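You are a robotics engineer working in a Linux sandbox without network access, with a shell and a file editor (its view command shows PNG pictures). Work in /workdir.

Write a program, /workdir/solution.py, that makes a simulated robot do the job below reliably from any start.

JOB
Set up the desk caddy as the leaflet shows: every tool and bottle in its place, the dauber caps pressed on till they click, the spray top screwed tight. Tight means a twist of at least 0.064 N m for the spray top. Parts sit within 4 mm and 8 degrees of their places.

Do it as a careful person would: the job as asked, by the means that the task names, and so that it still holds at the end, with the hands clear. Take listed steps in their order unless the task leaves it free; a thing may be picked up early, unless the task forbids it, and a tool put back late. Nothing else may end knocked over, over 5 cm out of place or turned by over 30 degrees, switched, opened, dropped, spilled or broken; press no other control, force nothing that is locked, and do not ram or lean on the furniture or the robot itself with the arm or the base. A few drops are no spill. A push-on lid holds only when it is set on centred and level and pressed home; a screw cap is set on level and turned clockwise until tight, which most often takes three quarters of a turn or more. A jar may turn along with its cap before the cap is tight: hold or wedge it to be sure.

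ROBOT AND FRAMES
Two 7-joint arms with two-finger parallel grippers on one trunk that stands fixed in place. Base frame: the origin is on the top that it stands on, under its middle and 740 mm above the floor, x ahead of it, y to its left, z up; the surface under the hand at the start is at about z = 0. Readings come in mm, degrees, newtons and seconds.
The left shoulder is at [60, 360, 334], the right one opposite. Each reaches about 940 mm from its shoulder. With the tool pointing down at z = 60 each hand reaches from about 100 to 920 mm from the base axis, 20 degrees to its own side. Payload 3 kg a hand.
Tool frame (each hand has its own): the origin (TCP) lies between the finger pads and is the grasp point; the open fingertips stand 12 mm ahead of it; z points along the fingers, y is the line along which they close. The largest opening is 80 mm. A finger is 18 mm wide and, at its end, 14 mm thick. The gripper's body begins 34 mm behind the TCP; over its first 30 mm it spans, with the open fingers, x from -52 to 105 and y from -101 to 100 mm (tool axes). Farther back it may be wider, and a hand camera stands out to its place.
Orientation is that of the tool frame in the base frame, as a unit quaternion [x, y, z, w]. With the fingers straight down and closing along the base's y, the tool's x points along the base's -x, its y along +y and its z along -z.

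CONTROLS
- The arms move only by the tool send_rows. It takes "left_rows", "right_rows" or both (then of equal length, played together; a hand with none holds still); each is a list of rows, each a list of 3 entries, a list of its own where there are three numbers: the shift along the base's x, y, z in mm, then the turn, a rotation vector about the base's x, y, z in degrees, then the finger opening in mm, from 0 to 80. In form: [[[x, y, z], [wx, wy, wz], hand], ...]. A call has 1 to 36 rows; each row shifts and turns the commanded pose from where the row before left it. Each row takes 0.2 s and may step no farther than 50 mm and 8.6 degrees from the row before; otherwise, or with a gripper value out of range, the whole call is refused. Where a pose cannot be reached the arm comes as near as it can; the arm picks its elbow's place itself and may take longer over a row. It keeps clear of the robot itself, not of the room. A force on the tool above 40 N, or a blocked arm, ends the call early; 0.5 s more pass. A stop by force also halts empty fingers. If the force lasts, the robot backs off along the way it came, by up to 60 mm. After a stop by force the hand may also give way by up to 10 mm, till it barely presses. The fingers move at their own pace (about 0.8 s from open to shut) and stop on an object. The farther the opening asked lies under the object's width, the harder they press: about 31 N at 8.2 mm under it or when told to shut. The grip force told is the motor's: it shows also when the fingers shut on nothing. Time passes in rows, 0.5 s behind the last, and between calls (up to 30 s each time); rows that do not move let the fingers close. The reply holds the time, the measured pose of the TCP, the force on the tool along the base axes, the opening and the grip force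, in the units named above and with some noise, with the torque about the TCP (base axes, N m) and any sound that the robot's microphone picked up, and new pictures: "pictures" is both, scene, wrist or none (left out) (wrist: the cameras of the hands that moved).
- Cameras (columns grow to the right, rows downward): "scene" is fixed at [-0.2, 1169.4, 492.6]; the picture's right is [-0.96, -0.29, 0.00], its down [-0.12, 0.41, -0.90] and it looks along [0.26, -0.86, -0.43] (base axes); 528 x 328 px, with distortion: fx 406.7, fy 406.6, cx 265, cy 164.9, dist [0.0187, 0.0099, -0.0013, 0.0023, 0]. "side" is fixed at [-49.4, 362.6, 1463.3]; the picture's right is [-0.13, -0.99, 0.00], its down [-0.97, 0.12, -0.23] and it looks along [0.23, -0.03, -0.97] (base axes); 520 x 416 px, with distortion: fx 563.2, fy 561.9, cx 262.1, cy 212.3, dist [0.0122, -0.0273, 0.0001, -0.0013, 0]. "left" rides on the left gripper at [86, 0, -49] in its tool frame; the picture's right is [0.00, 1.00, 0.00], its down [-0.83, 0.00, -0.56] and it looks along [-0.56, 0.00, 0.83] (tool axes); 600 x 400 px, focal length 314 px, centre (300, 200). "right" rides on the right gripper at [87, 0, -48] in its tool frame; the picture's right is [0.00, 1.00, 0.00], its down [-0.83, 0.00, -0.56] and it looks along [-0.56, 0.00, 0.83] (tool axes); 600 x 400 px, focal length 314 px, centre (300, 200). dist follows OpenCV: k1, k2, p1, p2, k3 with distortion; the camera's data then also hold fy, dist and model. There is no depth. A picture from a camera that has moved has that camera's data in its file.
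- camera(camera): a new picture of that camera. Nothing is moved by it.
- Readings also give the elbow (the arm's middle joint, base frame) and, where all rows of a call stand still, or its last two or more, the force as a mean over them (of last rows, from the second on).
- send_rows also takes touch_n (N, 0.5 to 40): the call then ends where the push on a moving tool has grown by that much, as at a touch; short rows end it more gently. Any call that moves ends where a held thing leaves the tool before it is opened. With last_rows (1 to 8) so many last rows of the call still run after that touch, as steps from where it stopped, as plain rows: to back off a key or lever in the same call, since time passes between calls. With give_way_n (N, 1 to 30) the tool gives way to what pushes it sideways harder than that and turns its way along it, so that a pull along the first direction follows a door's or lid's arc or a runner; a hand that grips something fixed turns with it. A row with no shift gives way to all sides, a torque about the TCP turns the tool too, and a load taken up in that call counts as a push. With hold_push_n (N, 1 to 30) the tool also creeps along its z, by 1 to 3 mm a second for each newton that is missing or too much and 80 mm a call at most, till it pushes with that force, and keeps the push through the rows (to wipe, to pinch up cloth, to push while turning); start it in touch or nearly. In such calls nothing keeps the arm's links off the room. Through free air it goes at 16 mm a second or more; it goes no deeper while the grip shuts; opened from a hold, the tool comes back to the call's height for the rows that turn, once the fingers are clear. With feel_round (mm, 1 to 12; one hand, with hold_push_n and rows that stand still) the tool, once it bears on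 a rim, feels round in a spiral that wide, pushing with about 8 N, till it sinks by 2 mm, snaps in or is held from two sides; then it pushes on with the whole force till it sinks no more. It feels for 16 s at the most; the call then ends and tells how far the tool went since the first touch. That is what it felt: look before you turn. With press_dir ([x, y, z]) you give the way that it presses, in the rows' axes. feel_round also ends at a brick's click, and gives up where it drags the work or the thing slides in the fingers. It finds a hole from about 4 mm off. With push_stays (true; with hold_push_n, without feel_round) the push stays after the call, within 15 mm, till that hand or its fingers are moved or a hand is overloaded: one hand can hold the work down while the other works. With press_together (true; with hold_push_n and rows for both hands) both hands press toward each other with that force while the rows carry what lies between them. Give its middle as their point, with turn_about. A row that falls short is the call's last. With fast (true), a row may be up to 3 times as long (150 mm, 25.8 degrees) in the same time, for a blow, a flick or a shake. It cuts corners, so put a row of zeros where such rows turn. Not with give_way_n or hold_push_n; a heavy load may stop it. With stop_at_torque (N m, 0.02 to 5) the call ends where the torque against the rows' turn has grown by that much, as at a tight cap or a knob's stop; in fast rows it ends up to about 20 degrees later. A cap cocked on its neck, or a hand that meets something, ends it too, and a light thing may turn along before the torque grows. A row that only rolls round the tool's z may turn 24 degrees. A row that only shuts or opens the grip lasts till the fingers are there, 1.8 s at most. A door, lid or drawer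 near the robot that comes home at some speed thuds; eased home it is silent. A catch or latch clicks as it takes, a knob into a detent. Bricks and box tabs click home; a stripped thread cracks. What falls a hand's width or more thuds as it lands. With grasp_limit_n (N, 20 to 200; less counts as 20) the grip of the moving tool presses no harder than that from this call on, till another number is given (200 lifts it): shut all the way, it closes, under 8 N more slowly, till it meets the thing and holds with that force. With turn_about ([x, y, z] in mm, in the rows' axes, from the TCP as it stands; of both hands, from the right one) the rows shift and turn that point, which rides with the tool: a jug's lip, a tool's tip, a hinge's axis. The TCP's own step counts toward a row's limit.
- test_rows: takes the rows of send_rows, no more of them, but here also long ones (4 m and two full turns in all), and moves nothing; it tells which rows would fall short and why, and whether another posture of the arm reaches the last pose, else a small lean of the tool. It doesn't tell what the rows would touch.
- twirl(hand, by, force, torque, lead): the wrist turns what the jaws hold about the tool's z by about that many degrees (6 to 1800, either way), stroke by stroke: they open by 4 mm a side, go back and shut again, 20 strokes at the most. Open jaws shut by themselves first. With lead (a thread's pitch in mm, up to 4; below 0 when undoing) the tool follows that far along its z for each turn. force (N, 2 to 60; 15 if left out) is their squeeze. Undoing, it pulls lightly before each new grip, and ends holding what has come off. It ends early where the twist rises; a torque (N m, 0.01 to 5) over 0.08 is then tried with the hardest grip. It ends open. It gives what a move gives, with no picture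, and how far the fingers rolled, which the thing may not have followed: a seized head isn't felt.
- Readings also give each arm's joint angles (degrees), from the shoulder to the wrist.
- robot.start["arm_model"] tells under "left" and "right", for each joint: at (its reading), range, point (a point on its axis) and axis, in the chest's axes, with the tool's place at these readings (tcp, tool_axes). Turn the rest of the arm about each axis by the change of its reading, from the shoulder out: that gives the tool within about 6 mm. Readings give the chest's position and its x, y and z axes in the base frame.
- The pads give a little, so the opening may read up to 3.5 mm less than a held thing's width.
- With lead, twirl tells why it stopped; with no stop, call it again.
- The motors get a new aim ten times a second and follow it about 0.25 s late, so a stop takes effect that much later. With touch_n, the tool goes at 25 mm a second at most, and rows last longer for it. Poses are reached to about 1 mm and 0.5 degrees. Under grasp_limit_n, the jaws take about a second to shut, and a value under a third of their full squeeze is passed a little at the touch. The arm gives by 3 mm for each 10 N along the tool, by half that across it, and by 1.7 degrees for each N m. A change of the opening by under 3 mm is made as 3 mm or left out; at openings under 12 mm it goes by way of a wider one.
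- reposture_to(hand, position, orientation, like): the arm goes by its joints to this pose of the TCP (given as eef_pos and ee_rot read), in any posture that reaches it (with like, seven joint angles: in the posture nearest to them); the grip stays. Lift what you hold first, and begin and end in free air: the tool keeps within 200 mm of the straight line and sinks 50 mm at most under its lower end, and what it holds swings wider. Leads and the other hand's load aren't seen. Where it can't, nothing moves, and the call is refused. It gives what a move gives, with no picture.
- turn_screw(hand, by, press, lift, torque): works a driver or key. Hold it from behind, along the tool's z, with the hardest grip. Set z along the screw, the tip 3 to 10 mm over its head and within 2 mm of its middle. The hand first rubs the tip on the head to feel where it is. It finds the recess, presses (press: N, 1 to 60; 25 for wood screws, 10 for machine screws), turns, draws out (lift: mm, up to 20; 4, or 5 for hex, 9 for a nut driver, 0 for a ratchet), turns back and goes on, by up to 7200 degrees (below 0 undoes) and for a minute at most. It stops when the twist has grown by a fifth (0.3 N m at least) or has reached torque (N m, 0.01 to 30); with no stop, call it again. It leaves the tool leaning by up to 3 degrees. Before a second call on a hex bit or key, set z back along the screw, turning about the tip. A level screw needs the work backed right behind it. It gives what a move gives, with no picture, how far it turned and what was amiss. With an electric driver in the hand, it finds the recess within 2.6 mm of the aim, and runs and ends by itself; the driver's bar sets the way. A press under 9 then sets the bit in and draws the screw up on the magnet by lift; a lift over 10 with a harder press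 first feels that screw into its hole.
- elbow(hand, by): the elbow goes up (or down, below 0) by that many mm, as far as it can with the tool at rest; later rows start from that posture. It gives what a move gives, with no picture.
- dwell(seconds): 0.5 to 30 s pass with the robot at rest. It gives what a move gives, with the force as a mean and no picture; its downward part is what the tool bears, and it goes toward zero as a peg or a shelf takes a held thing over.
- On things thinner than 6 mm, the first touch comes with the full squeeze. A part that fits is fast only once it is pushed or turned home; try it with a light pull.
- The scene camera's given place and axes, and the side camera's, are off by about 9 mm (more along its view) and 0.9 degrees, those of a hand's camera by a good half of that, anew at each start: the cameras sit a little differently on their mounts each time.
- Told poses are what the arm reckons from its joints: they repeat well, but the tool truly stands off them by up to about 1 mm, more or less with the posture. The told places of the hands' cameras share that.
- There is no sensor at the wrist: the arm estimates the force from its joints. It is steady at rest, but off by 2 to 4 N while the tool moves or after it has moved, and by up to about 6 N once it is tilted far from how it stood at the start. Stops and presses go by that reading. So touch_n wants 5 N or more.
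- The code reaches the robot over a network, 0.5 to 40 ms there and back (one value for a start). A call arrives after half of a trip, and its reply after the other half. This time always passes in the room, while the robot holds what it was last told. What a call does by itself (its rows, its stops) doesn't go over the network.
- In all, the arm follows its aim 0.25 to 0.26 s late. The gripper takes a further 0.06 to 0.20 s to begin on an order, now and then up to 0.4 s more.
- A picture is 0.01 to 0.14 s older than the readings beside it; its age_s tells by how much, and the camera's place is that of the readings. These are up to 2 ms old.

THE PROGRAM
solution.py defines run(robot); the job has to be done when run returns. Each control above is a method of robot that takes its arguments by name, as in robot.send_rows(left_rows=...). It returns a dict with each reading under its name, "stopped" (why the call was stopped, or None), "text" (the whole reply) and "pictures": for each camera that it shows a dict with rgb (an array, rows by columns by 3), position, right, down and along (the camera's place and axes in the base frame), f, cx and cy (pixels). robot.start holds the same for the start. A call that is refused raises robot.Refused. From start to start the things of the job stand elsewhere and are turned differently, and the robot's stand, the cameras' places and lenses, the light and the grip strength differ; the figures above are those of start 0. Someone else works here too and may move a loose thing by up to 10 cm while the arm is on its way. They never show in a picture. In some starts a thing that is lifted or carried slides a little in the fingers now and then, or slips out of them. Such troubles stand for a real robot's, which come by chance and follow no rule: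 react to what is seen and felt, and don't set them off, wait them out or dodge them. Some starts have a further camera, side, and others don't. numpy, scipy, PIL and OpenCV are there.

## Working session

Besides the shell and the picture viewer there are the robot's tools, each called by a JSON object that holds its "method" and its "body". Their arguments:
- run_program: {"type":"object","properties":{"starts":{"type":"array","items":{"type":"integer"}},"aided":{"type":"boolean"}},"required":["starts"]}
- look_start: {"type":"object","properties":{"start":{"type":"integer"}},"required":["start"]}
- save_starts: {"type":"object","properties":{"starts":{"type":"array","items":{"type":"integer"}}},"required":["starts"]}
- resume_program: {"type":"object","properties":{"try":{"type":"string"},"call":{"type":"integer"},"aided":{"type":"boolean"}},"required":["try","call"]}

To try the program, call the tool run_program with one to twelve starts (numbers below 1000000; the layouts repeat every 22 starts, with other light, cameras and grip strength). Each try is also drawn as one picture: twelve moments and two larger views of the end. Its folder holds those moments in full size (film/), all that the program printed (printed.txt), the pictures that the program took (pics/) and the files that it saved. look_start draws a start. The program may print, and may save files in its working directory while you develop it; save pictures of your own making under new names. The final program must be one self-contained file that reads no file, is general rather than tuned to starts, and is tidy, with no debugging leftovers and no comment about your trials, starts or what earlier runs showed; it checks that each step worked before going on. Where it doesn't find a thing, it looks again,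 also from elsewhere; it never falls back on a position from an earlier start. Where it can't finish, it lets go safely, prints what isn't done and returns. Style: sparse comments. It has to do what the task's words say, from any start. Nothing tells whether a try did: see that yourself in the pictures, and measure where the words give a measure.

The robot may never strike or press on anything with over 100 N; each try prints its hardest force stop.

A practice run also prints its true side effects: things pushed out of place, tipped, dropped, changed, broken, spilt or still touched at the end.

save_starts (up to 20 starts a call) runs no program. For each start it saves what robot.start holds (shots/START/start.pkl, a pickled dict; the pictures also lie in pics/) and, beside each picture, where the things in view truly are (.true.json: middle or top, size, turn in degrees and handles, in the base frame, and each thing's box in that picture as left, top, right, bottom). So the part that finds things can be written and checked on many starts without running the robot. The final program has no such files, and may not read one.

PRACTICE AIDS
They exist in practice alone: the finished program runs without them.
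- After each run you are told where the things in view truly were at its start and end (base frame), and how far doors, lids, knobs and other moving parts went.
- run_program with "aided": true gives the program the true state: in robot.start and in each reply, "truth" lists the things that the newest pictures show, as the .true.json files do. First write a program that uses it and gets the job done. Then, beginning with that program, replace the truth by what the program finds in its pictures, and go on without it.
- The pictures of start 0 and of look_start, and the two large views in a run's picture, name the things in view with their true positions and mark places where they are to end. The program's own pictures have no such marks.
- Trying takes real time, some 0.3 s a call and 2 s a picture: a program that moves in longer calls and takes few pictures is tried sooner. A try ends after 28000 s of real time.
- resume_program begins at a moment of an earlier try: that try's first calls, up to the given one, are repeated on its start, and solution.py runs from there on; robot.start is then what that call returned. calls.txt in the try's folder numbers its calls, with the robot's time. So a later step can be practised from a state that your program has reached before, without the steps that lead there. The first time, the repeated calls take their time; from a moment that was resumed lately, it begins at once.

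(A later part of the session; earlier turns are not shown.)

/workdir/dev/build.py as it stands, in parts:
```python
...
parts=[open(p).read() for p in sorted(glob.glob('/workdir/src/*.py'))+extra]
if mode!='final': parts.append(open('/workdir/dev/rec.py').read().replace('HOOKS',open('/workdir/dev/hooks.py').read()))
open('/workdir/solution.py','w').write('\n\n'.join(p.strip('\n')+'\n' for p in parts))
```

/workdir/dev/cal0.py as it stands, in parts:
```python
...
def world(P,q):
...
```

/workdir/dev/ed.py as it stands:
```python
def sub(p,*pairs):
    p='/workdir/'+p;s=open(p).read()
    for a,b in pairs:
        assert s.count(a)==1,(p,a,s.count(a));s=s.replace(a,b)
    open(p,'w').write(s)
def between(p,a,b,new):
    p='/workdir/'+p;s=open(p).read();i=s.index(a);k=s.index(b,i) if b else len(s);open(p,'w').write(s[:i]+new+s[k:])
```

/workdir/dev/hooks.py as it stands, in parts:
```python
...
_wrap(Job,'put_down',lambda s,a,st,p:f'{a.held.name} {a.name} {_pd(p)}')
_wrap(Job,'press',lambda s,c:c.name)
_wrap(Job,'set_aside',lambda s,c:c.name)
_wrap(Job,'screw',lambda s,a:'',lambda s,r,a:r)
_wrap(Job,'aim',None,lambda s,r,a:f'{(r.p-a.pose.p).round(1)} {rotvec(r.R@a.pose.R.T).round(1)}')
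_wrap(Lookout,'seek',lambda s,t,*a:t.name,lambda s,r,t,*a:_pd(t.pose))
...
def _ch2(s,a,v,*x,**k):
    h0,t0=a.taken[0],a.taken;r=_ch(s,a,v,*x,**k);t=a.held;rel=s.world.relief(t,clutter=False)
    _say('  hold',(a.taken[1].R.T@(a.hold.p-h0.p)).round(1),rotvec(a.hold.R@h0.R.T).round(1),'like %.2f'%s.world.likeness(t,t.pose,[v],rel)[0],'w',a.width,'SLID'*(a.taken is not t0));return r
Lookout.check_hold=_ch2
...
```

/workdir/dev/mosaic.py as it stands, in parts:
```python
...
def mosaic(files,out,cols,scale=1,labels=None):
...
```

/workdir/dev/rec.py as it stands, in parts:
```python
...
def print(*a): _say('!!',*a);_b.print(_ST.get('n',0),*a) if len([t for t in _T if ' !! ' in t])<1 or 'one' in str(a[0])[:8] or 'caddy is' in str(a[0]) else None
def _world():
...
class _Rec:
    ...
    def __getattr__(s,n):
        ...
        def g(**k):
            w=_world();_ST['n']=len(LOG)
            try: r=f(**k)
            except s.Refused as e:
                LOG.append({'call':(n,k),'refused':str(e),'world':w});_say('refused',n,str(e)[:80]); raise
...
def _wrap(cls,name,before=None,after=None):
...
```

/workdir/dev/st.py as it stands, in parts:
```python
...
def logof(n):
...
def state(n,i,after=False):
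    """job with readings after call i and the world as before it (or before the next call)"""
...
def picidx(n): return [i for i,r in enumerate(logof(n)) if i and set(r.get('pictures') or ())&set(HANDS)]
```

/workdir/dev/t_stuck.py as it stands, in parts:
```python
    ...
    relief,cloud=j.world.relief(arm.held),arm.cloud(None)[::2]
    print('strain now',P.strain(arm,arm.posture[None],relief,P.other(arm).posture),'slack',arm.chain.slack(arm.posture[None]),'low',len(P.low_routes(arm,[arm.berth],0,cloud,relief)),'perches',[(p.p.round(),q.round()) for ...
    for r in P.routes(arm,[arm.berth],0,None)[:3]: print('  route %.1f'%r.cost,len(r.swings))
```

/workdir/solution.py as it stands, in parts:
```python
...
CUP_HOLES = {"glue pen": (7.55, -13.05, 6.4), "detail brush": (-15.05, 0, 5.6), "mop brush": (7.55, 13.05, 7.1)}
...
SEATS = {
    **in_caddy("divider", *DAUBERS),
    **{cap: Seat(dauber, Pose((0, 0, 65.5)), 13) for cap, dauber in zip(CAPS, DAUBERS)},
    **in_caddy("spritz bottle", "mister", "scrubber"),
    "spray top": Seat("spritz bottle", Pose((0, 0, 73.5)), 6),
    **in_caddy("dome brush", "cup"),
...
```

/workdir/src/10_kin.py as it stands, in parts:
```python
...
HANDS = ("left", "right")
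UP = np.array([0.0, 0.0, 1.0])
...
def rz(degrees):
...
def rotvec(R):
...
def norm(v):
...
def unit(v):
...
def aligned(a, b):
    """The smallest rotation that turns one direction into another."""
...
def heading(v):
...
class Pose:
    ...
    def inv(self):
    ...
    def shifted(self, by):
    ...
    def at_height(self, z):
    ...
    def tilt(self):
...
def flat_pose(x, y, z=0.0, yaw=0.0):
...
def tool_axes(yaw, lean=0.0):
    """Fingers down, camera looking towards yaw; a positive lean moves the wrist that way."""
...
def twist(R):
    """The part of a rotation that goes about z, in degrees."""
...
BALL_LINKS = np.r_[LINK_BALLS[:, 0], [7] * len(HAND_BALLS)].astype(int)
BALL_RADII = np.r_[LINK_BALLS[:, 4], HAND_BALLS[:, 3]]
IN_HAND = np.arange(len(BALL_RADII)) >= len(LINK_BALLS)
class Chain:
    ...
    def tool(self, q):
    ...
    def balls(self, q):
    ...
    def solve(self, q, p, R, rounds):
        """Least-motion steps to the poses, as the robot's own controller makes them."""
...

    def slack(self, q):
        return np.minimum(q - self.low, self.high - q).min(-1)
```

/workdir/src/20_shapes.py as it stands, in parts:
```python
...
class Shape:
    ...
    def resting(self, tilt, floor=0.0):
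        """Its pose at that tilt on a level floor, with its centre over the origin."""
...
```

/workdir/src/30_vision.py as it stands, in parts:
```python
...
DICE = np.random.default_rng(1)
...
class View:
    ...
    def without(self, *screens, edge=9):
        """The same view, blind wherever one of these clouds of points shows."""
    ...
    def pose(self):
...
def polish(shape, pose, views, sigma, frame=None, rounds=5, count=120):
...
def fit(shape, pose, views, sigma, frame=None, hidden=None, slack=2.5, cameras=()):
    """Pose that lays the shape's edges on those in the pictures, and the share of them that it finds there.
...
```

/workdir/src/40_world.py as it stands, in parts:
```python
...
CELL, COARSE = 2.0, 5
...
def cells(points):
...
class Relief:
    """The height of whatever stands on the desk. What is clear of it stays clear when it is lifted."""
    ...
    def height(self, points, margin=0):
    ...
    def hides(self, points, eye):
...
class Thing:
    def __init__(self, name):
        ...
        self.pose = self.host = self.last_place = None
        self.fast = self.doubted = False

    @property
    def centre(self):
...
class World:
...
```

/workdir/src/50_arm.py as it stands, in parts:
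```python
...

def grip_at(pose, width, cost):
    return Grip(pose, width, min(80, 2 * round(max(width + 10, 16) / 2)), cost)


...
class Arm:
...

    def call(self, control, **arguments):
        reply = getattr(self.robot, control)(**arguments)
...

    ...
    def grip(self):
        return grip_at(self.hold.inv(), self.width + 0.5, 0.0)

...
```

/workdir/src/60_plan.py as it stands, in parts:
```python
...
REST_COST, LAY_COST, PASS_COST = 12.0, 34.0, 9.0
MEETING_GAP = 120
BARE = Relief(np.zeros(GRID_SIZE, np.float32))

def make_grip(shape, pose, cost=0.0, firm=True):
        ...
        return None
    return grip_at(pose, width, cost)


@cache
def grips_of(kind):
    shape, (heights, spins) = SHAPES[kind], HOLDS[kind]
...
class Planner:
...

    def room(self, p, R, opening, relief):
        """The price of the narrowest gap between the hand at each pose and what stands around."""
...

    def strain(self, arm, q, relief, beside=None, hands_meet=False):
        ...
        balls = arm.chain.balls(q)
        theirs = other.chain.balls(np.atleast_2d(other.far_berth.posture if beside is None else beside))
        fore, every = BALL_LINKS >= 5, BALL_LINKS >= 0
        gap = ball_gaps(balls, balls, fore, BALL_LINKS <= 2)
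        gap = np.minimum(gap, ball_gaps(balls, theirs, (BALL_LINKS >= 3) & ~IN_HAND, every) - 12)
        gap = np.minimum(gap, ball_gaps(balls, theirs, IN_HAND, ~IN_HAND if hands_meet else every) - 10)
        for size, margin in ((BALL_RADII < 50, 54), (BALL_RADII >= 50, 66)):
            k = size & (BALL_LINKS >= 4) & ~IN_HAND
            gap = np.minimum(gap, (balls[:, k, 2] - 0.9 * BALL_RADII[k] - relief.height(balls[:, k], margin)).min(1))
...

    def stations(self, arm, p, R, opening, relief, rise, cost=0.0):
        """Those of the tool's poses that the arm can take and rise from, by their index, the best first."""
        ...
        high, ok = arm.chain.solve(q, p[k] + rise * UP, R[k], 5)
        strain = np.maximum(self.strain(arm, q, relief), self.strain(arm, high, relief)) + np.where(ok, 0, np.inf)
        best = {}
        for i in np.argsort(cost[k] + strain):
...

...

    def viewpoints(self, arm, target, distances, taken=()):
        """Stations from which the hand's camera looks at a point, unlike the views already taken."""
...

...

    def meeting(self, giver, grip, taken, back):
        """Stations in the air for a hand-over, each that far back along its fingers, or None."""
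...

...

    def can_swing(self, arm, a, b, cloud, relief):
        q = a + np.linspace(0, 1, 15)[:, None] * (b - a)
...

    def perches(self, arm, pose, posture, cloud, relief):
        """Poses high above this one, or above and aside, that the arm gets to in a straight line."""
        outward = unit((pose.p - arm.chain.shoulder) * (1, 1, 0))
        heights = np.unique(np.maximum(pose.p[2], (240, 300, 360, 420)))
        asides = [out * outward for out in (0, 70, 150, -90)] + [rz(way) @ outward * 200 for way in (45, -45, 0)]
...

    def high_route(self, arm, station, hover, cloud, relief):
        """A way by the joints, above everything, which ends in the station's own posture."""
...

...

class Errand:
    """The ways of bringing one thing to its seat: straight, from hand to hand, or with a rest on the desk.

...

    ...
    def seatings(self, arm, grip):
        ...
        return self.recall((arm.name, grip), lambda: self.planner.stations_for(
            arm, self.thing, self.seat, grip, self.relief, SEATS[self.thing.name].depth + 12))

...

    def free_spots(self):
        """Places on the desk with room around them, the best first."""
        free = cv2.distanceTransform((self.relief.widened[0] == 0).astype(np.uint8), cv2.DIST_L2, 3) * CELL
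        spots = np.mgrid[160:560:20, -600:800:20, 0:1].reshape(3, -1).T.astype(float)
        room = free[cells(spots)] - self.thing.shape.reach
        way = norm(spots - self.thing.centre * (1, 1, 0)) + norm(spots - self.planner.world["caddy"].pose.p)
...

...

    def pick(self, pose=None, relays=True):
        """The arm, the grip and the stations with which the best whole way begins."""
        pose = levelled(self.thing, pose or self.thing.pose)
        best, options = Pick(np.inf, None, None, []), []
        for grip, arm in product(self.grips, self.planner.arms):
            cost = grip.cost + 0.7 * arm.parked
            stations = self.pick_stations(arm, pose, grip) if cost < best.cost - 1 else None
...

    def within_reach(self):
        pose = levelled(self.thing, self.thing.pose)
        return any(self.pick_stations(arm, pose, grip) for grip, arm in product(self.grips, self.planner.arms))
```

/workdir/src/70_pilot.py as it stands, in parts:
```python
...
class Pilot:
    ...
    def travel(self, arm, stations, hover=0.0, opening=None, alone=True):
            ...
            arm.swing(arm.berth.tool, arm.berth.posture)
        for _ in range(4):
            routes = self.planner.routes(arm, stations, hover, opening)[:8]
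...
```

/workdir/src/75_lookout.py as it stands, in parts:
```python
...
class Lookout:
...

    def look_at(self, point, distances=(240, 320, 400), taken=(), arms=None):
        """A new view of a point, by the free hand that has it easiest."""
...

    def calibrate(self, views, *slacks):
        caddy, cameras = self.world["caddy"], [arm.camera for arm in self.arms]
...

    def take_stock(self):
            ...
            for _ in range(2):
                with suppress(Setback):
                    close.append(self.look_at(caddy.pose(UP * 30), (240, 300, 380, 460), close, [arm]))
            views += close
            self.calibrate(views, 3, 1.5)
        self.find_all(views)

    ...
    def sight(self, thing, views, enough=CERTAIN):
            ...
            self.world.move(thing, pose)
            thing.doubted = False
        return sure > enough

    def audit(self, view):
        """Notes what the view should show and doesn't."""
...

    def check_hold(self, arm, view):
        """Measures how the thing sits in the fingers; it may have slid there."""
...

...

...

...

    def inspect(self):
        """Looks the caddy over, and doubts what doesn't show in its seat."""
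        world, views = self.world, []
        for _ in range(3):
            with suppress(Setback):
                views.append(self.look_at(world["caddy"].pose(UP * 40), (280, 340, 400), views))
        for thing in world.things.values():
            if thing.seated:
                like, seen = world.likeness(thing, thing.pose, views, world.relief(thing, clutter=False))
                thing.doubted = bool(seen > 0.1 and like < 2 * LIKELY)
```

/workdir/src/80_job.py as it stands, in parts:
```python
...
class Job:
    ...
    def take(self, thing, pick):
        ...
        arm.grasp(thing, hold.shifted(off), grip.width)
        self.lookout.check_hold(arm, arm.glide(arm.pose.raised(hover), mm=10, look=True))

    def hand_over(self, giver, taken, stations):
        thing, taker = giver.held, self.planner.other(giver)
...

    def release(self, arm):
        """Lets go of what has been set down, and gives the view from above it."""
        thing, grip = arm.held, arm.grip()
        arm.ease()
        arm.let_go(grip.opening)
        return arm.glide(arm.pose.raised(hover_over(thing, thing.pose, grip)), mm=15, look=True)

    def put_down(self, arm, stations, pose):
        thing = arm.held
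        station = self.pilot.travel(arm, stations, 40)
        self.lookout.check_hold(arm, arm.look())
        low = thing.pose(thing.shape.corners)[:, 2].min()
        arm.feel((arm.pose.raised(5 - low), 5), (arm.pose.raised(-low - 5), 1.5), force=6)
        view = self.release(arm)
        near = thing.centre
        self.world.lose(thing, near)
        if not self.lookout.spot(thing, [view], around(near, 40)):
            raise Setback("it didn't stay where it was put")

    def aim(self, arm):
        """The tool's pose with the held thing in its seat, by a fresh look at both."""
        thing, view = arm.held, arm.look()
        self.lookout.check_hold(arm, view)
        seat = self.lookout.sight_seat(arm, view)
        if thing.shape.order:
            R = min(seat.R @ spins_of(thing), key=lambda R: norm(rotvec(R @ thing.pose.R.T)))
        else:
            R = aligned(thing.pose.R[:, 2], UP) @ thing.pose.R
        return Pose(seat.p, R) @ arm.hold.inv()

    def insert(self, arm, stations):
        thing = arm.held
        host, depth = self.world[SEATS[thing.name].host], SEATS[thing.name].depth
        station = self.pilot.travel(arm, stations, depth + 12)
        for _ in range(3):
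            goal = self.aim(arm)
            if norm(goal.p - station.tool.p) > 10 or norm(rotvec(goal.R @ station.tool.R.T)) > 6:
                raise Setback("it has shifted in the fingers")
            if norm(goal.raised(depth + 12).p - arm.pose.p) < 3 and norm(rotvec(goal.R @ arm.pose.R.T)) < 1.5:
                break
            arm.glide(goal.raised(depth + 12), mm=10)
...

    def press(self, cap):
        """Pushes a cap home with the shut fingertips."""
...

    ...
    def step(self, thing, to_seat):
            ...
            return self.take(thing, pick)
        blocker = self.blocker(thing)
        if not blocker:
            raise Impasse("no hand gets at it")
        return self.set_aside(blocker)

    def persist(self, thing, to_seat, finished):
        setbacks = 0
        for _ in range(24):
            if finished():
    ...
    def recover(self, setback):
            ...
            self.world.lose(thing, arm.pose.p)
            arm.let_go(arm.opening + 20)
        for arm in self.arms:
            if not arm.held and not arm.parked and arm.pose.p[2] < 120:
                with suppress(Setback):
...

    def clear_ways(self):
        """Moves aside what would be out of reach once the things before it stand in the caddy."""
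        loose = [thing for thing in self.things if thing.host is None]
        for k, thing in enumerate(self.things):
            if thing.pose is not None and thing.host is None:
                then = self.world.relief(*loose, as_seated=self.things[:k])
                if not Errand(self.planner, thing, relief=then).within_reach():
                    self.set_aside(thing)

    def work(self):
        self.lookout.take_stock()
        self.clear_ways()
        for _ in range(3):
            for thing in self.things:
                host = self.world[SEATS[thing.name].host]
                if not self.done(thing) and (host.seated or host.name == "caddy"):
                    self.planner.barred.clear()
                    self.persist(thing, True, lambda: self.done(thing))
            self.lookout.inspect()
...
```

```bash
cd /workdir && export OMP_NUM_THREADS=1 && cat > /tmp/d1.py <<'E'
import sys; sys.path.insert(0,'/workdir/dev')
from st import *
j=state('030_start49',56,True);W=j.world;t=W['spray top'];print(t.pose.p.round(),t.pose.R[:,2].round(2),W.wall)
a=np.sqrt(W.relief(clutter=False).widened[0]/300).clip(0,1);b=np.sqrt(W.clutter/300).clip(0,1)
im=(np.dstack([a,a,b])*255).astype(np.uint8).copy();c=cells(t.centre);cv2.circle(im,(int(c[1]),int(c[0])),14,(0,255,0),1)
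cv2.imwrite('/workdir/view/a.png',im[::-1,::-1][60:520,80:-80])
E
python /tmp/d1.py
```

```text
[444. -31.  15.] [-0.08  0.96 -0.26] 703.9925855760581
```

View /workdir/view/a.png

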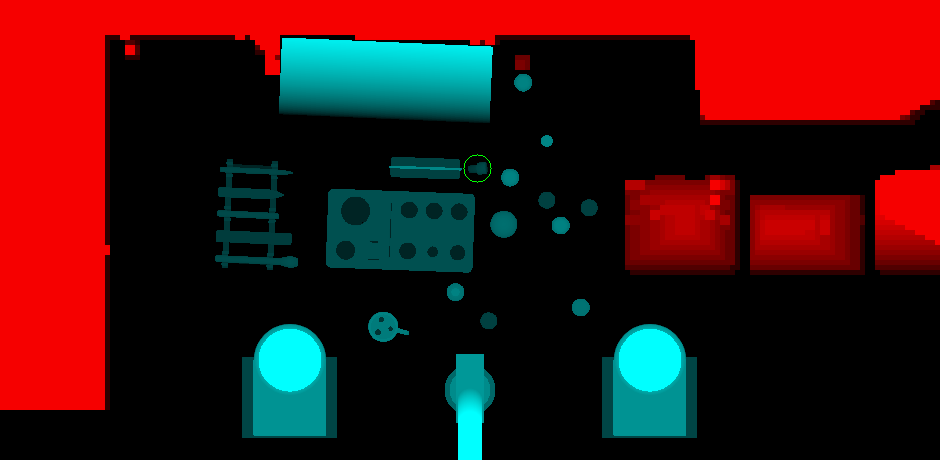

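```bash
cd /workdir && cat > /tmp/e1.py <<'E'
import sys; sys.path.insert(0,'/workdir/dev')
from ed import *
P='src/60_plan.py'
between(P,'    def viewpoints(self','    def meeting(self','''    def viewpoints(self, arm, target, distances, taken=(), beside=None):
        """Stations from which the hand's camera looks at a point, unlike the views already taken.

        beside: postures of the other arm, the first of which must not hide the point."""
        yaw, lean, far = (v.ravel() for v in np.meshgrid(np.arange(0, 360, 30.0), (34.0, 17.0, 0.0, -17.0), distances))
        R = tool_axes(yaw, lean)
        ray = R @ EYE.R[:, 2]
        eye = target - far[:, None] * ray
        cost = abs(lean - (34 if beside is None else -17)) / 25 + (far - distances[0]) / 60
        for view in taken:
            cost += 6 * np.exp(-(norm(ray - unit(target - view.pose.p)) / 0.55) ** 2)
        relief = self.world.relief(self.other(arm).held)
        cost += 6 * np.array([relief.hides(target[None] + 15 * UP, e)[0] for e in eye])
        if beside is not None:
            offsets = self.other(arm).chain.balls(beside[:1])[0] - target
            along = np.clip(-ray @ offsets.T, 0, far[:, None])
            gap = (norm(offsets + along[..., None] * ray[:, None]) - BALL_RADII).min(1)
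            cost += np.where(gap > 0, np.maximum(0, 40 - gap) / 10, np.inf)
        relief = Relief(relief.widened[0] + 25)
        return list(self.stations(arm, eye - R @ EYE.p, R, 80, relief, 10, cost, beside).values())

    def press_points(self, arm, top):
        """Stations with the shut fingertips on a point."""
        yaw, lean = (v.ravel() for v in np.meshgrid(np.arange(0, 360, 15.0), (0.0, 15.0, -15.0, 30.0, -30.0)))
        R = tool_axes(yaw, lean)
        p = top - np.einsum("nij,nj->ni", R, np.c_[-9 * np.sign(lean), 0 * lean, 12 + 0 * lean])
        return list(self.stations(arm, p + 3 * UP, R, 0, self.world.relief(), 20, abs(lean) / 4).values())

    def push_points(self, arm, thing, shift):
        """Stations with the shut fingertips behind a thing, from which they can push it along by this shift."""
        way, points = unit(shift), thing.pose(thing.shape.corners)
        spin, lean = (v.ravel() for v in np.meshgrid(np.arange(0, 360, 30.0), np.arange(-45, 46, 15.0)))
        R = tool_axes(heading(way) + spin, lean)
        tips = finger_cloud(0) @ R.transpose(0, 2, 1)
        z = points[:, 2].min() + 2.5 - tips[..., 2].min(1)
        ahead = np.where(tips[..., 2] + z[:, None] < points[:, 2].max() + 3, tips @ way, -np.inf).max(1)
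        rear = thing.centre + way * (((points - thing.centre) @ way).min() - 7)
        p = (rear - ahead[:, None] * way - 8 * R[:, :, 2]) * (1, 1, 0) + z[:, None] * UP
        p -= way * np.maximum(0, -8 * R[:, :, 2] @ way)[:, None]
        others, cost = self.world.relief(thing), abs(lean) / 15 + 2.0 * (spin % 90 > 0)
        cost += np.max([self.room(p + share * shift, R, 0, others) for share in (0.25, 0.5, 0.75)], 0)
        ends = self.stations(arm, p + shift, R, 0, others, 40, cost)
        cost = np.array([ends[k].cost if k in ends else np.inf for k in range(len(p))])
        return list(self.stations(arm, p, R, 0, self.world.relief(), 40, cost).values())

''')
sub(P,('''        theirs = other.chain.balls(np.atleast_2d(other.far_berth.posture if beside is None else beside))
        fore, every = BALL_LINKS >= 5, BALL_LINKS >= 0
        gap = ball_gaps(balls, balls, fore, BALL_LINKS <= 2)
        gap = np.minimum(gap, ball_gaps(balls, theirs, (BALL_LINKS >= 3) & ~IN_HAND, every) - 12)
        gap = np.minimum(gap, ball_gaps(balls, theirs, IN_HAND, ~IN_HAND if hands_meet else every) - 10)
''','''        fore, every = BALL_LINKS >= 5, BALL_LINKS >= 0
        gap = ball_gaps(balls, balls, fore, BALL_LINKS <= 2)
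        for theirs in other.chain.balls(np.atleast_2d(other.far_berth.posture if beside is None else beside))[:, None]:
            gap = np.minimum(gap, ball_gaps(balls, theirs, (BALL_LINKS >= 3) & ~IN_HAND, every) - 12)
            gap = np.minimum(gap, ball_gaps(balls, theirs, IN_HAND, ~IN_HAND if hands_meet else every) - 10)
'''),
('def stations(self, arm, p, R, opening, relief, rise, cost=0.0):','def stations(self, arm, p, R, opening, relief, rise, cost=0.0, beside=None):'),
('''        strain = np.maximum(self.strain(arm, q, relief), self.strain(arm, high, relief)) + np.where(ok, 0, np.inf)
''','''        strain = np.maximum(*(self.strain(arm, v, relief, beside) for v in (q, high))) + np.where(ok, 0, np.inf)
'''),
('''        for grip, arm in product(self.grips, self.planner.arms):
            cost = grip.cost + 0.7''','''        for grip, arm in product(self.grips, self.planner.arms if supposed else self.planner.free_arms()):
            cost = grip.cost + 0.7'''),
('''    def pick(self, pose=None, relays=True):
        """The arm, the grip and the stations with which the best whole way begins."""
        pose = levelled(self.thing, pose or self.thing.pose)''','''    def pick(self, supposed=None, relays=True):
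        """The arm, the grip and the stations with which the best whole way begins, from its pose or a supposed one."""
        pose = levelled(self.thing, supposed or self.thing.pose)'''),
('''    def room(self, p, R''','''    def free_arms(self):
        return [arm for arm in self.arms if not arm.held]

    def room(self, p, R'''),
('SEATS[self.thing.name].depth + 12))','SEATS[self.thing.name].depth + HOVER))'),
('MEETING_GAP = 120\n','MEETING_GAP, HOVER = 120, 24\n'),
('''    def within_reach(self):
        pose = levelled(self.thing, self.thing.pose)
        return any(self.pick_stations(arm, pose, grip) for grip, arm in product(self.grips, self.planner.arms))''',
'''    def within_reach(self):
        pose = levelled(self.thing, self.thing.pose)
        return any(self.pick_stations(arm, pose, grip) for grip, arm in product(self.grips, self.planner.arms))

    def shove(self):
        """An arm, its stations and the shift that push the thing to where a hand gets at it, or None."""
        thing, free, options = self.thing, self.freedom(), []
        points = thing.pose(thing.shape.points[::10])
        for way, length in product(rz(np.arange(0, 360, 15.0))[:, :, 0], (40, 80, 120)):
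            swept = points + way * np.linspace(8, length + 15, 12)[:, None, None]
            if (swept[..., 2] > self.relief.height(swept) - 1.5).all():
                rolls = norm(np.cross(way, thing.pose.R[:, 2])) * (thing.pose.tilt() > 20 and not thing.shape.order)
                options.append((4 * rolls + length / 40 - min(free[cells(swept[-1])].min(), 60) / 15, length * way))
        for (_, shift), arm in product(sorted(options, key=lambda option: option[0]), self.planner.free_arms()):
            stations = self.planner.push_points(arm, thing, shift)
            if stations and self.pick(thing.pose.shifted(shift - 7 * unit(shift))).arm:
                return arm, stations, shift
        return None'''),
('''    def free_spots(self):
        """Places on the desk with room around them, the best first."""
        free = cv2.distanceTransform((self.relief.widened[0] == 0).astype(np.uint8), cv2.DIST_L2, 3) * CELL
        spots = np.mgrid[160:560:20, -600:800:20, 0:1].reshape(3, -1).T.astype(float)
        room = free[cells(spots)] -''','''    def freedom(self):
        """How far each cell of the desk is from the nearest other thing."""
        return cv2.distanceTransform((self.relief.widened[0] == 0).astype(np.uint8), cv2.DIST_L2, 3) * CELL

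    def free_spots(self):
        """Places on the desk with room around them, the best first."""
        spots = np.mgrid[160:560:20, -600:800:20, 0:1].reshape(3, -1).T.astype(float)
        room = self.freedom()[cells(spots)] -'''))
between(P,'    def can_swing(self','    def perches(self','''    def clear_swings(self, arm, a, b, cloud, relief, level):
        """Which of the straight ways by the joints, from the postures a to b, keep clear and keep the load so level."""
        a, b = np.broadcast_arrays(np.atleast_2d(a), np.atleast_2d(b))
        k, up = np.arange(len(a)), arm.pose.R[2]
        for share in np.arange(1, 23) * 14 % 23 / 23:
            if len(k):
                q = a[k] + share * (b - a)[k]
                p, R = arm.chain.tool(q)
                points = cloud @ R.transpose(0, 2, 1) + p[:, None]
                clear = (points[..., 2] - relief.height(points, 24) > 40).all(1) & (R[:, 2] @ up > level)
                k = k[clear & np.isfinite(self.strain(arm, q, relief, self.other(arm).posture))]
        return np.isin(np.arange(len(a)), k)

''')
between(P,'    def high_route(self','class Errand','''    def swings(self, arm, a, b, cloud, relief, level, roundabout):
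        """Postures by way of which the arm gets from one to another, or None."""
        def clear(one, other):
            return self.clear_swings(arm, one, other, cloud, relief, level)

        if not roundabout:
            return [b] if clear(a, b)[0] else None
        u = DICE.random((2, 160, 1))
        vias = a + (1.2 * u[0] - 0.1) * (b - a)
        raised = vias * (1, 0, 0, 0, 0, 0, 1) + (0, -20, 0, 135, 0, 65, 0) + np.outer(vias[:, 2], (0.7, 0, 0, 0, 0, 0, 0))
        vias += np.sqrt(u[1]) * (raised - vias) + DICE.normal(0, 10, vias.shape)
        vias = vias[arm.chain.slack(vias) > 8]
        first, last = vias[clear(a, vias)], vias[clear(vias, b)]
        ways = [[via, b] for via in first[clear(first, b)]]
        if not ways and len(first) and len(last):
            first, last = DICE.choice(first, 200), DICE.choice(last, 200)
            ways = [[one, other, b] for one, other, ok in zip(first, last, clear(first, last)) if ok]
        return min(ways, key=lambda way: norm(np.diff([a, *way], axis=0)).sum(), default=None)

    def high_route(self, arm, station, hover, cloud, relief, roundabout):
        """A way by the joints, above everything, which ends in the station's own posture."""
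        ends = [self.perches(arm, arm.pose, arm.posture, cloud, relief),
                self.perches(arm, station.tool.raised(hover), station.posture, cloud, relief)]
        pairs = sorted(product(*ends), key=lambda pair: sum(abs(pose.p[2] - 250) for pose, _ in pair))
        level = min(0.6, station.tool.R[2] @ arm.pose.R[2] - 0.3) if arm.held else -2
        for (rise, a), (sink, b) in pairs[::-max(1, len(pairs) // 3)] if roundabout else pairs:
            way = self.swings(arm, a, b, cloud, relief, level, roundabout)
            if way:
                stops = [stop for leg in pairwise([a, *way]) for stop in arm.chain.hops(*leg)]
                cost = station.cost + (10 if arm.held else 4) + len(stops)
                return Route(cost, station, [rise], stops, [sink, station.tool.raised(hover)])
        return None

    def routes(self, arm, stations, hover, opening, roundabout=False):
        relief, cloud, now = self.world.relief(arm.held), arm.cloud(opening)[::2], arm.pose.R
        near = sorted(stations, key=lambda s: s.cost + norm(rotvec(s.tool.R @ now.T)) / 120)[:5]
        routes = self.low_routes(arm, near, hover, cloud, relief)
        for station in stations[:3]:
            if station.cost + 5 < min((route.cost for route in routes), default=np.inf) or roundabout:
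                route = None if roundabout else self.high_route(arm, station, hover, cloud, relief, False)
                routes += filter(None, [route or self.high_route(arm, station, hover, cloud, relief, True)])
        return sorted(routes, key=lambda route: route.cost)


''')
sub(P,('(240, 300, 360, 420)','(170, 240, 300, 360, 420)'))
sub('src/10_kin.py',('''    def slack(self, q):''','''    def hops(self, a, b):
        """The way by the joints from a to b, cut at (pose, posture) into pieces that keep near a straight line."""
        q = np.linspace(a, b, 9)
        p, R = self.tool(q)
        if norm(p - np.linspace(p[0], p[-1], 9)).max() < 170 and p[:, 2].min() > p[[0, -1], 2].min() - 35:
            return [(Pose(p[-1], R[-1]), b)]
        return self.hops(a, q[4]) + self.hops(q[4], b)

    def slack(self, q):'''))
between('src/70_pilot.py','        for _ in range(4):',None,'''        for attempt in range(5):
            routes = self.planner.routes(arm, stations, hover, opening, attempt > 0)[:8]
            route = next((route for route in routes
                          if arm.can_glide(*route.rise, *([] if route.swings else [route.station.tool]))), None)
            if route:
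                arm.glide(*route.rise, opening=opening)
                if not route.swings:
                    return route.station
                if all(arm.swing(*stop) for stop in route.swings) and arm.can_glide(*route.sink, route.station.tool):
                    arm.glide(*route.sink, opening=opening)
                    return route.station
            failed = [route.station] if route else stations[:3]
            self.planner.barred += [(arm, station.tool) for station in failed]
            stations = [station for station in stations if not any(station is bad for bad in failed)] or stations
        raise Setback(f"the {arm.name} hand finds no way there")
''')
E
python /tmp/e1.py && export OMP_NUM_THREADS=1 && sed -i "s/P.high_route(arm,arm.berth,0,cloud,relief) is not None/P.high_route(arm,arm.berth,0,cloud,relief,False) is not None/" dev/t_stuck.py && time python dev/t_stuck.py 030_start59:72:right 030_start64:895:left 030_start49:469:right | cut -c1-200
```

```text
== 030_start59:72:right [337. 226. 110.] [ 18.  52.  55. 102. -51.  55. -82.] held divider other [204. 754. 380.]
strain now [0.37] slack [47.3] low 0 perches [(array([337., 226., 420.]), array([ 12.,  34.,  73.,  83., -32.,  86., -93.])), (array([337., 226., 360.]), array([ 10.,  36.,  72.,  91., -34.,  78., -91
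  route 12.0 2
== 030_start64:895:left [278. 487.  52.] [ -48.    3.   13.  169. -124.   18.  -18.] held detail brush other [ 204. -754.  380.]
strain now [2.64] slack [4.7] low 0 perches [(array([450., 588., 240.]), array([ -35.,  -13.,    6.,  153.,  -32.,   28., -107.])), (array([407., 563., 170.]), array([-43., -10.,  11., 161., -50.,  17
  route 12.0 2
== 030_start49:469:right [ 204. -755.  380.] [-58. -25. -10. 136.  -4.  68.   4.] held glue pen other [203. 755. 380.]
strain now [0.07] slack [37.6] low 4 perches [(array([ 204., -755.,  420.]), array([-58., -26., -10., 131.,  -4.,  74.,   4.])), (array([ 204., -755.,  380.]), array([-58., -25., -10., 136.,  -4.,  68
  route 3.0 0
  route 3.8 0
  route 4.8 0
real	0m4.885s
user	0m4.392s
sys	0m0.441s
```

```bash
cd /workdir && cat > /tmp/e2.py <<'E'
import sys; sys.path.insert(0,'/workdir/dev')
from ed import *
P='src/75_lookout.py'
between(P,'    def look_at(self','    def calibrate(self','''    def look_at(self, point, distances=(240, 320, 400), taken=(), arms=None, beside=None):
        """A new view of a point, by the free hand that has it easiest."""
        options = []
        for arm in arms or self.planner.free_arms():
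            stations = self.planner.viewpoints(arm, point, distances, taken, beside)
            if stations:
                options.append((stations[0].cost + 2 * arm.parked, arm, stations))
        if not options:
            raise Setback("there is nowhere to look from")
        _, arm, stations = min(options, key=lambda option: option[0])
        self.pilot.travel(arm, stations, opening=80, alone=beside is None)
        return arm.look()

''')
between(P,'    def check_hold(self','    def inspect(self','''    def check_hold(self, arm, views):
        """Measures how the thing sits in the fingers; it may have slid there."""
        thing, (hold, level), own = arm.held, arm.taken, views[0].camera is arm.camera
        frame, relief = arm.pose @ level, self.world.relief(thing, *self.world.riders(thing), clutter=False)
        if own and thing.kind in TOOLS:
            return

        def fitted(pose, sigma):
            pose, support = fit(thing.shape, pose, views, sigma, frame, relief.hides, 2.0 if own else 3.0)
            return pose, support * self.world.likeness(thing, pose, views, relief)[0]

        sideways = 0.2 if own else 1.5
        pose, sure = fitted(arm.pose @ hold, (1.5, 0.2, 0.4, 0.3, 0.5, 0.3) if own else (2, 1.5, 2, 0.7, 1.5, 0.7))
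        slid, _ = polish(thing.shape, pose, views, (10, 0.5, 10, 0.5, 8, 0.5), frame, rounds=7, count=200)
        slid, surer = fitted(slid, (3, sideways, 3, 0.3, 3, 0.3))
        far = norm(slid(thing.shape.corners) - pose(thing.shape.corners)).max() > 4
        if far and surer > sure + (0.12 if own else 0.04):
            pose, sure, arm.taken = slid, surer, (arm.pose.inv() @ slid, level)
        if sure < 0.1 and arm.width < 2:
            raise Dropped(arm)
        arm.hold, thing.pose = arm.pose.inv() @ pose, pose

    def caddy_in(self, views, held):
        """The caddy's pose as these views have it, with their cameras' errors."""
        caddy = self.world["caddy"]
        hidden = self.world.relief(held, caddy, clutter=False).hides
        views = [view.without(held.pose(held.shape.points[::5])) for view in views]
        return fit(caddy.shape, caddy.pose, views, (2, 2, 1, 0.3, 0.3, 1), hidden=hidden, slack=2.0)[0]

    def witness(self, arm, goal):
        """Views by the other hand of what this one holds over its seat, brought in line with each other."""
        low, _ = arm.chain.solve(arm.posture[None], goal.p[None], goal.R[None], 8)
        views, other = [], self.planner.other(arm)
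        for _ in range(3 * (not other.held)):
            with suppress(Setback):
                if len(views) < 2:
                    view = self.look_at(arm.held.pose.p, (220, 280, 340, 420, 500), views, [other], np.r_[[arm.posture], low])
                    views.append(view.without(*arm.screens(), edge=3))
        for view in views[1:]:
            view.told = self.caddy_in(views[:1], arm.held) @ self.caddy_in([view], arm.held).inv() @ view.told
        return views

    def sight_seat(self, thing, views):
        """Where the held thing belongs, as these views show it, or None if they don't."""
        world, caddy = self.world, self.world["caddy"]
        host, views = world[SEATS[thing.name].host], [view.without(thing.pose(thing.shape.points[::5])) for view in views]
        if not self.sight(caddy, views, LIKELY):
            return None
        pose = self.caddy_in(views, thing)
        if host is not caddy:
            relief, sigma = world.relief(thing, host, clutter=False), (1, 1, 0.1, 0.05, 0.05, 3 * host.shape.order)
            pose = fit(host.shape, pose @ caddy.pose.inv() @ host.pose, views, sigma, hidden=relief.hides, slack=2)[0]
            like, seen = world.likeness(host, pose, views, relief)
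            if seen > 0.05 and like < LIKELY:
                return None
        seat = pose @ SEATS[thing.name].place
        return flat_pose(*seat.p, twist(seat.R))

''')
sub(P,('''            thing.doubted = False
        return sure > enough''','''            thing.doubted = False
            if thing.kind == "cup" and thing.seated and abs(twist(pose.R @ self.world.seat(thing).R.T)) > 6:
                thing.host = None
        return sure > enough'''))

P='src/50_arm.py'
sub(P,('''    def call(self, control''','''    def screens(self):
        """The corners of each box that the hand is made of."""
        boxes = np.vstack([PALM, finger_boxes(self.width)])
        return [self.pose(list(product(*box.T))) for box in boxes]

    def sees(self, point):
        x, y, z = (self.pose @ EYE).inv()(point)
        return abs(x) < 0.55 * z and abs(y) < 0.85 * z

    def call(self, control'''))
sub('src/40_world.py',('''        self.fast = self.doubted = False
''','''        self.fast = self.doubted = False
        self.balks = 0
'''))

P='src/80_job.py'
sub(P,('self.lookout.check_hold(arm, arm.glide(arm.pose.raised(hover), mm=10, look=True))','self.lookout.check_hold(arm, [arm.glide(arm.pose.raised(hover), mm=10, look=True)])'))
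between(P,'    def hand_over(self','    def release(self','''    def shove(self, thing, arm, stations, shift):
        """Pushes a thing along the desk with the shut fingertips."""
        station = self.pilot.travel(arm, stations, 40, 0)
        arm.set_fingers(0)
        if not arm.feel((station.tool, 5)):
            arm.feel((station.tool.shifted(shift), 4), force=10)
        near, back = thing.centre + (arm.pose.p - station.tool.p) * (1, 1, 0), arm.pose.shifted(-6 * unit(shift))
        self.world.lose(thing, near)
        arm.glide(back, back.raised(40), mm=10)

    def hand_over(self, giver, taken, stations):
        thing, taker, opening = giver.held, self.planner.other(giver), taken.opening + 12
        self.pilot.travel(giver, stations[:1])
        self.pilot.travel(taker, stations[1:], opening=opening, alone=False)
        giver.glide(backed(stations[0].tool, -MEETING_GAP))

        def seen_from(tool):
            return taker.glide(tool, look=True).without(*giver.screens(), edge=3)

        try:
            views = [seen_from(stations[1].tool @ Pose((0, aside, 0))) for aside in (-35, 35)]
            self.lookout.check_hold(giver, views)
            goal = thing.pose @ taken.pose
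            if not hands_fit(giver.grip(), taken) or not taker.can_glide(stations[1].tool, backed(goal, 45), goal):
                raise Setback("the hands can't meet")
            taker.glide(stations[1].tool)
            views.append(seen_from(backed(goal, 45)))
            goal = fit(thing.shape, thing.pose, views, (1, 1, 1, 0.5, 0.5, 0.5), slack=1.5)[0] @ taken.pose
            if taker.feel((goal, 5)):
                raise Setback("the hand met something")
            taker.grasp(thing, taken.pose.inv().shifted(taker.pose.inv()(goal.p) * (1, 0, 1)), taken.width)
        except Setback:
            self.planner.barred.append((taker, stations[1].tool))
            taker.set_fingers(opening)
            taker.glide(stations[1].tool)
            raise
        giver.let_go(giver.grip().opening + 10)
        giver.glide(stations[0].tool)
        taker.glide(backed(taker.pose, 50))

''')
between(P,'    def release(self','    def press(self','''    def release(self, arm):
        """Lets go of what has been set down, and gives the view from above it."""
        thing, grip = arm.held, arm.grip()
        arm.ease()
        arm.let_go(grip.opening)
        return arm.glide(arm.pose.raised(hover_over(thing, thing.pose, grip)), mm=15, look=True)

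    def put_down(self, arm, stations, pose):
        thing = arm.held
        self.pilot.travel(arm, stations, 40)
        self.lookout.check_hold(arm, [arm.look()])
        low = thing.pose(thing.shape.corners)[:, 2].min()
        arm.feel((arm.pose.raised(5 - low), 4), (arm.pose.raised(-low - 5), 1.5), force=6)
        view = self.release(arm)
        near = thing.centre
        self.world.lose(thing, near)
        self.lookout.spot(thing, [view], around(near, 40))

    def aim(self, arm, station):
        """The tool's pose with the held thing in its seat, by a fresh look at both, and whether its own camera looked."""
        thing, seat = arm.held, None
        own = thing.kind not in TOOLS and arm.sees(self.world.seat(thing)(UP * SEATS[thing.name].depth))
        for own in (True, False) if own and not thing.balks else (False, True):
            views = [arm.look()] if own else self.lookout.witness(arm, station.tool)
            if views:
                self.lookout.check_hold(arm, views)
                seat = self.lookout.sight_seat(thing, views)
            if seat:
                break
        else:
            host = self.world[SEATS[thing.name].host]
            host.doubted = self.world["caddy"].doubted = True
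            raise Setback(f"the {host.name} doesn't look as it should")
        if thing.shape.order:
            R = min(seat.R @ spins_of(thing), key=lambda R: norm(rotvec(R @ thing.pose.R.T)))
        else:
            R = aligned(thing.pose.R[:, 2], UP) @ thing.pose.R
        return Pose(seat.p, R) @ arm.hold.inv(), own

    def insert(self, arm, stations):
        thing = arm.held
        host, depth = self.world[SEATS[thing.name].host], SEATS[thing.name].depth
        station = self.pilot.travel(arm, stations, depth + HOVER)
        for _ in range(3):
            goal, own = self.aim(arm, station)
            if norm(goal.p - station.tool.p) > 10 or norm(rotvec(goal.R @ station.tool.R.T)) > 6:
                raise Setback("it has shifted in the fingers")
            above = goal.raised(depth + 12)
            if not own or (norm((above.p - arm.pose.p)[:2]) < 3 and norm(rotvec(goal.R @ arm.pose.R.T)) < 1.5):
                break
            arm.glide(above, mm=10)
        arm.feel((goal.raised(depth + 9), 4), (goal.raised(depth + 3), 2), (goal.raised(depth - 5), 2),
                 *[(goal.raised(4), 5)] * (depth > 14), (goal.raised(-5), 2))
        if arm.pose.p[2] - goal.p[2] > 3 and (thing.kind not in CUP_HOLES or thing.balks):
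            arm.push(arm.still(10), 10, feel_round=4)
            arm.feel((arm.pose.at_height(goal.p[2] - 5), 3))
        if abs(arm.pose.p[2] - goal.p[2]) > 3:
            thing.balks += 1
            arm.ease()
            arm.glide(arm.pose.at_height(goal.p[2] + depth + HOVER), mm=10)
            raise Setback("it won't go in")
        thing.fast = self.screw(arm) if thing.kind == "spray top" else "snap" in arm.heard
        view = self.release(arm)
        thing.pose, thing.host = self.world.seat(thing), host
        thing.doubted = thing.kind == "cup" or not (thing.kind in TOOLS or self.lookout.sight(thing, [view], LIKELY))

''')
sub(P,('''        blocker = self.blocker(thing)
        if not blocker:
            raise Impasse("no hand gets at it")
        return self.set_aside(blocker)
''','''        blocker = self.blocker(thing)
        if blocker:
            return self.set_aside(blocker)
        shove = errand.shove()
        if not shove:
            raise Impasse("no hand gets at it")
        return self.shove(thing, *shove)
'''),
('''            arm.let_go(arm.opening + 20)
''','''            arm.let_go(arm.opening + 20)
            arm.call("dwell", seconds=5)
'''),
('''        with suppress(Setback):
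            rest = Errand(self.planner, arm.held).rest(arm, arm.grip())
            if rest:
                self.put_down(arm, *rest)
''','''        for _ in range(3):
            try:
                rest = arm.held and Errand(self.planner, arm.held).rest(arm, arm.grip())
                if rest:
                    self.put_down(arm, *rest)
            except Setback as setback:
                self.recover(setback)
        if arm.held:
            thing = arm.held
            with suppress(Setback):
                arm.feel((arm.pose.at_height(10), 5))
                self.release(arm)
            arm.held = None
            self.world.lose(thing, arm.pose.p)
'''),
('''    def clear_ways(self):
        """Moves aside what would be out of reach once the things before it stand in the caddy."""
        loose = [thing for thing in self.things if thing.host is None]
        for k, thing in enumerate(self.things):
            if thing.pose is not None and thing.host is None:
                then = self.world.relief(*loose, as_seated=self.things[:k])
                if not Errand(self.planner, thing, relief=then).within_reach():
                    self.set_aside(thing)

    def work(self):
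        self.lookout.take_stock()
        self.clear_ways()
        for _ in range(3):
            for thing in self.things:
                host = self.world[SEATS[thing.name].host]
                if not self.done(thing) and (host.seated or host.name == "caddy"):
                    self.planner.barred.clear()
''','''    def clear_ways(self, first):
        """Moves aside what would be out of reach once the things before it, from this one on, stand in the caddy."""
        start = self.things.index(first)
        for k, thing in list(enumerate(self.things))[start + 1:]:
            if thing.pose is not None and not thing.seated:
                then = self.world.relief(thing, as_seated=self.things[start:k])
                if not Errand(self.planner, thing, relief=then).within_reach() and (
                        Errand(self.planner, thing).within_reach() or (start and self.blocker(thing))):
                    self.set_aside(thing)

    def work(self):
        self.lookout.take_stock()
        for _ in range(3):
            for thing in self.things:
                host = self.world[SEATS[thing.name].host]
                if not self.done(thing) and (host.seated or host.name == "caddy"):
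                    if thing in self.things[:2]:
                        self.clear_ways(thing)
                    self.planner.barred.clear()
'''))
sub('src/60_plan.py',('''    return grip_at(pose, width, cost)


@cache
def grips_of''','''    above = (x < 14) & (shape.points[::3, 2] > pose.p[2])
    return grip_at(pose, width, cost, 2 * y[above].max(initial=0) * (shape.height > 100))


@cache
def grips_of'''))
sub('src/50_arm.py',('''def grip_at(pose, width, cost):
    return Grip(pose, width, min(80, 2 * round(max(width + 10, 16) / 2)), cost)''','''def grip_at(pose, width, cost, head=0.0):
    return Grip(pose, width, min(80, 2 * round(max(width + 10, head + 6, 16) / 2)), cost)'''))
E
python /tmp/e2.py; grep -n "head\|above" src/60_plan.py | head
```

```text
7:# heights at which a thing may be gripped, the best first, and headings of the hand
35:    above = (x < 14) & (shape.points[::3, 2] > pose.p[2])
36:    return grip_at(pose, width, cost, 2 * y[above].max(initial=0) * (shape.height > 100))
66:    return Pose(pose.p, rz(heading(pose.R[:, 2]) + 90) @ rx(pose.tilt()))
70:    """How far the hand has to rise from a grip for its fingertips to be above the thing."""
106:            for cloud, side, above in ((finger_cloud(opening), margin, 0.4 + margin / 20), (PALM_CLOUD, margin + 4, margin + 2)):
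108:                k = k[(points[..., 2] - relief.height(points, side) > above).all(1)]
186:        R = tool_axes(heading(way) + spin, lean)
189:        ahead = np.where(tips[..., 2] + z[:, None] < points[:, 2].max() + 3, tips @ way, -np.inf).max(1)
191:        p = (rear - ahead[:, None] * way - 8 * R[:, :, 2]) * (1, 1, 0) + z[:, None] * UP
```

```bash
cd /workdir && cat > /tmp/e3.py <<'E'
import sys; sys.path.insert(0,'/workdir/dev')
from ed import *
sub('src/60_plan.py',('''    above = (x < 14) & (shape.points[::3, 2] > pose.p[2])
    return grip_at(pose, width, cost, 2 * y[above].max(initial=0) * (shape.height > 100))''','''    return grip_at(shape, pose, width, cost)'''))
sub('src/50_arm.py',('''def grip_at(pose, width, cost, head=0.0):
    return Grip(pose, width, min(80, 2 * round(max(width + 10, head + 6, 16) / 2)), cost)''','''def grip_at(shape, pose, width, cost):
    """A grip whose opening also lets the fingers rise past a round thing's head."""
    body = shape.parts[0]
    head = 0 if shape.order else 2 * body.half[body.z > pose.p[2]].max(initial=0)
    return Grip(pose, width, min(80, 2 * round(max(width + 10, head + 5, 16) / 2)), cost)'''),
('grip_at(self.hold.inv(), self.width + 0.5, 0.0)','grip_at(self.held.shape, self.hold.inv(), self.width + 0.5, 0.0)'))
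sub('dev/rec.py',('''            w=_world();_ST['n']=len(LOG)
''','''            w=_world();_ST['n']=len(LOG)
            if _ST.get('t',0)>CAP_T or sum(' !! ' in t for t in _T)>CAP_N: raise RuntimeError('dev cap')
'''),('_T=[];','CAP_T,CAP_N=1900,10\n_T=[];'))
sub('dev/hooks.py',("like %.2f'%s.world.likeness(t,t.pose,[v],rel)[0]","like %.2f'%s.world.likeness(t,t.pose,v,rel)[0],'own' if v[0].camera is a.camera else 'wit%d'%len(v)"),
("lambda s,r,a:f'{(r.p-a.pose.p).round(1)} {rotvec(r.R@a.pose.R.T).round(1)}'","lambda s,r,a,st:f'{(r[0].p-a.pose.p).round(1)} {rotvec(r[0].R@a.pose.R.T).round(1)} {r[1]}'"),
("_wrap(Job,'press'","_wrap(Job,'shove',lambda s,t,a,st,sh:f'{t.name} {a.name} {sh.round()}')\n_wrap(Job,'abandon',lambda s,a:a.held.name)\n_wrap(Job,'press'"))
E
python /tmp/e3.py; cat > dev/t_shove.py <<'E'
import sys; sys.path.insert(0,'/workdir/dev')
from st import *
j=state('030_start64',135,True);W=j.world
def go(t):
    t0=time.time();E=Errand(j.planner,t,W.seat(t));print(t.name,t.pose.p.round(),t.pose.R[:,2].round(2),'pick',E.pick().cost,end=' ');s=E.shove()
    print(s and (s[0].name,s[2].round(),s[1][0].tool.p.round(),s[1][0].tool.R[:,2].round(2),round(s[1][0].cost,1)),'%.0fs'%(time.time()-t0))
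t=W['black dauber'];go(t)
for xy,yaw in(((150,360),0),((150,360),45),((70,-5),0),((535,230),90),((75,-262),90)):
    t.pose=flat_pose(*xy,0,yaw)@t.shape.resting(90);go(t)
t.pose=None;t=W['first cap']
for xy in((94,-9),(152,360),(60,60)): t.pose=flat_pose(*xy);go(t)
E
OMP_NUM_THREADS=1 python dev/t_shove.py
```

```text
black dauber [  81. -254.   17.] [ 0.76 -0.65  0.  ] pick inf None 6s
black dauber [150. 399.  17.] [ 0. -1.  0.] pick inf None 6s
black dauber [122. 388.  17.] [ 0.71 -0.71  0.  ] pick 21.41565719712788 None 0s
black dauber [70. 34. 17.] [ 0. -1.  0.] pick inf None 0s
black dauber [496. 230.  17.] [ 1. -0.  0.] pick inf None 0s
black dauber [  36. -262.   17.] [ 1. -0.  0.] pick inf None 0s
first cap [94. -9.  0.] [0. 0. 1.] pick inf None 5s
first cap [152. 360.   0.] [0. 0. 1.] pick inf None 7s
first cap [60. 60.  0.] [0. 0. 1.] pick 9.094808254400078 ('right', array([ 39., -10.,   0.]), array([21., 74., 17.]), array([-0.13, -0.48, -0.87]), np.float64(13.1)) 4s
```

```bash
cd /workdir && cat > /tmp/d2.py <<'E'
import sys; sys.path.insert(0,'/workdir/dev')
from st import *
j=state('030_start64',135,True);W=j.world;P=j.planner
_s=P.stations
def st(arm,p,R,o,rel,rise,cost=0.0,beside=None):
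    r=_s(arm,p,R,o,rel,rise,cost,beside);C.append((int(np.isfinite(cost+0*p[:,0]).sum()),int(np.isfinite(cost+P.room(p,R,o,rel)).sum()),len(r)));return r
P.stations=st
def go(t):
    print(t.name,t.centre.round())
    E=Errand(P,t,W.seat(t));points=t.pose(t.shape.points[::10])
    for a in range(0,360,30):
        way=rz(a)[:,0];swept=points+way*np.linspace(8,95,12)[:,None,None]
        if (swept[...,2]>E.relief.height(swept)-1.5).all():
            C.clear();[P.push_points(arm,t,80*way) for arm in j.arms];print('  ',a,C)
C=[]
t=W['black dauber'];go(t);t.pose=None
t=W['first cap'];t.pose=flat_pose(94,-9);go(t)
E
OMP_NUM_THREADS=1 python /tmp/d2.py; python - <<'E'
import sys; sys.path.insert(0,'/workdir/dev')
from st import *
import os
L=logof('030_start64');ims=[]
for i in [i for i in picidx('030_start64') if 86<i<136][-4:]:
    for h in HANDS:
        p=L[i]['pictures'].get(h)
        if p: ims.append(cv2.imdecode(p['rgb'],1)[::-1,::-1,::-1])
mosaic(ims,'/workdir/view/a.png',2,.8,[str(k) for k in range(len(ims))])
print([t for t in L[135].get('truth',[]) if 'black' in t['name']])
E
```

```text
black dauber [ 111. -280.   17.]
   0 [(0, 0, 0), (0, 0, 0), (0, 0, 0), (0, 0, 0)]
   30 [(0, 0, 0), (0, 0, 0), (0, 0, 0), (0, 0, 0)]
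   60 [(0, 0, 0), (0, 0, 0), (0, 0, 0), (0, 0, 0)]
   90 [(0, 0, 0), (0, 0, 0), (0, 0, 0), (0, 0, 0)]
   120 [(0, 0, 0), (0, 0, 0), (0, 0, 0), (0, 0, 0)]
   330 [(0, 0, 0), (0, 0, 0), (0, 0, 0), (0, 0, 0)]
first cap [94. -9. 10.]
   0 [(0, 0, 0), (0, 0, 0), (0, 0, 0), (0, 0, 0)]
   60 [(0, 0, 0), (0, 0, 0), (0, 0, 0), (0, 0, 0)]
   90 [(0, 0, 0), (0, 0, 0), (0, 0, 0), (0, 0, 0)]
[{'name': 'black dauber', 'centre': [110.0, -279.0, 17.0], 'size': [34.0, 34.0, 78.0], 'yaw': -130.0, 'tilt': 90, 'foot_top_z': [-6.0, 40.0]}]
```

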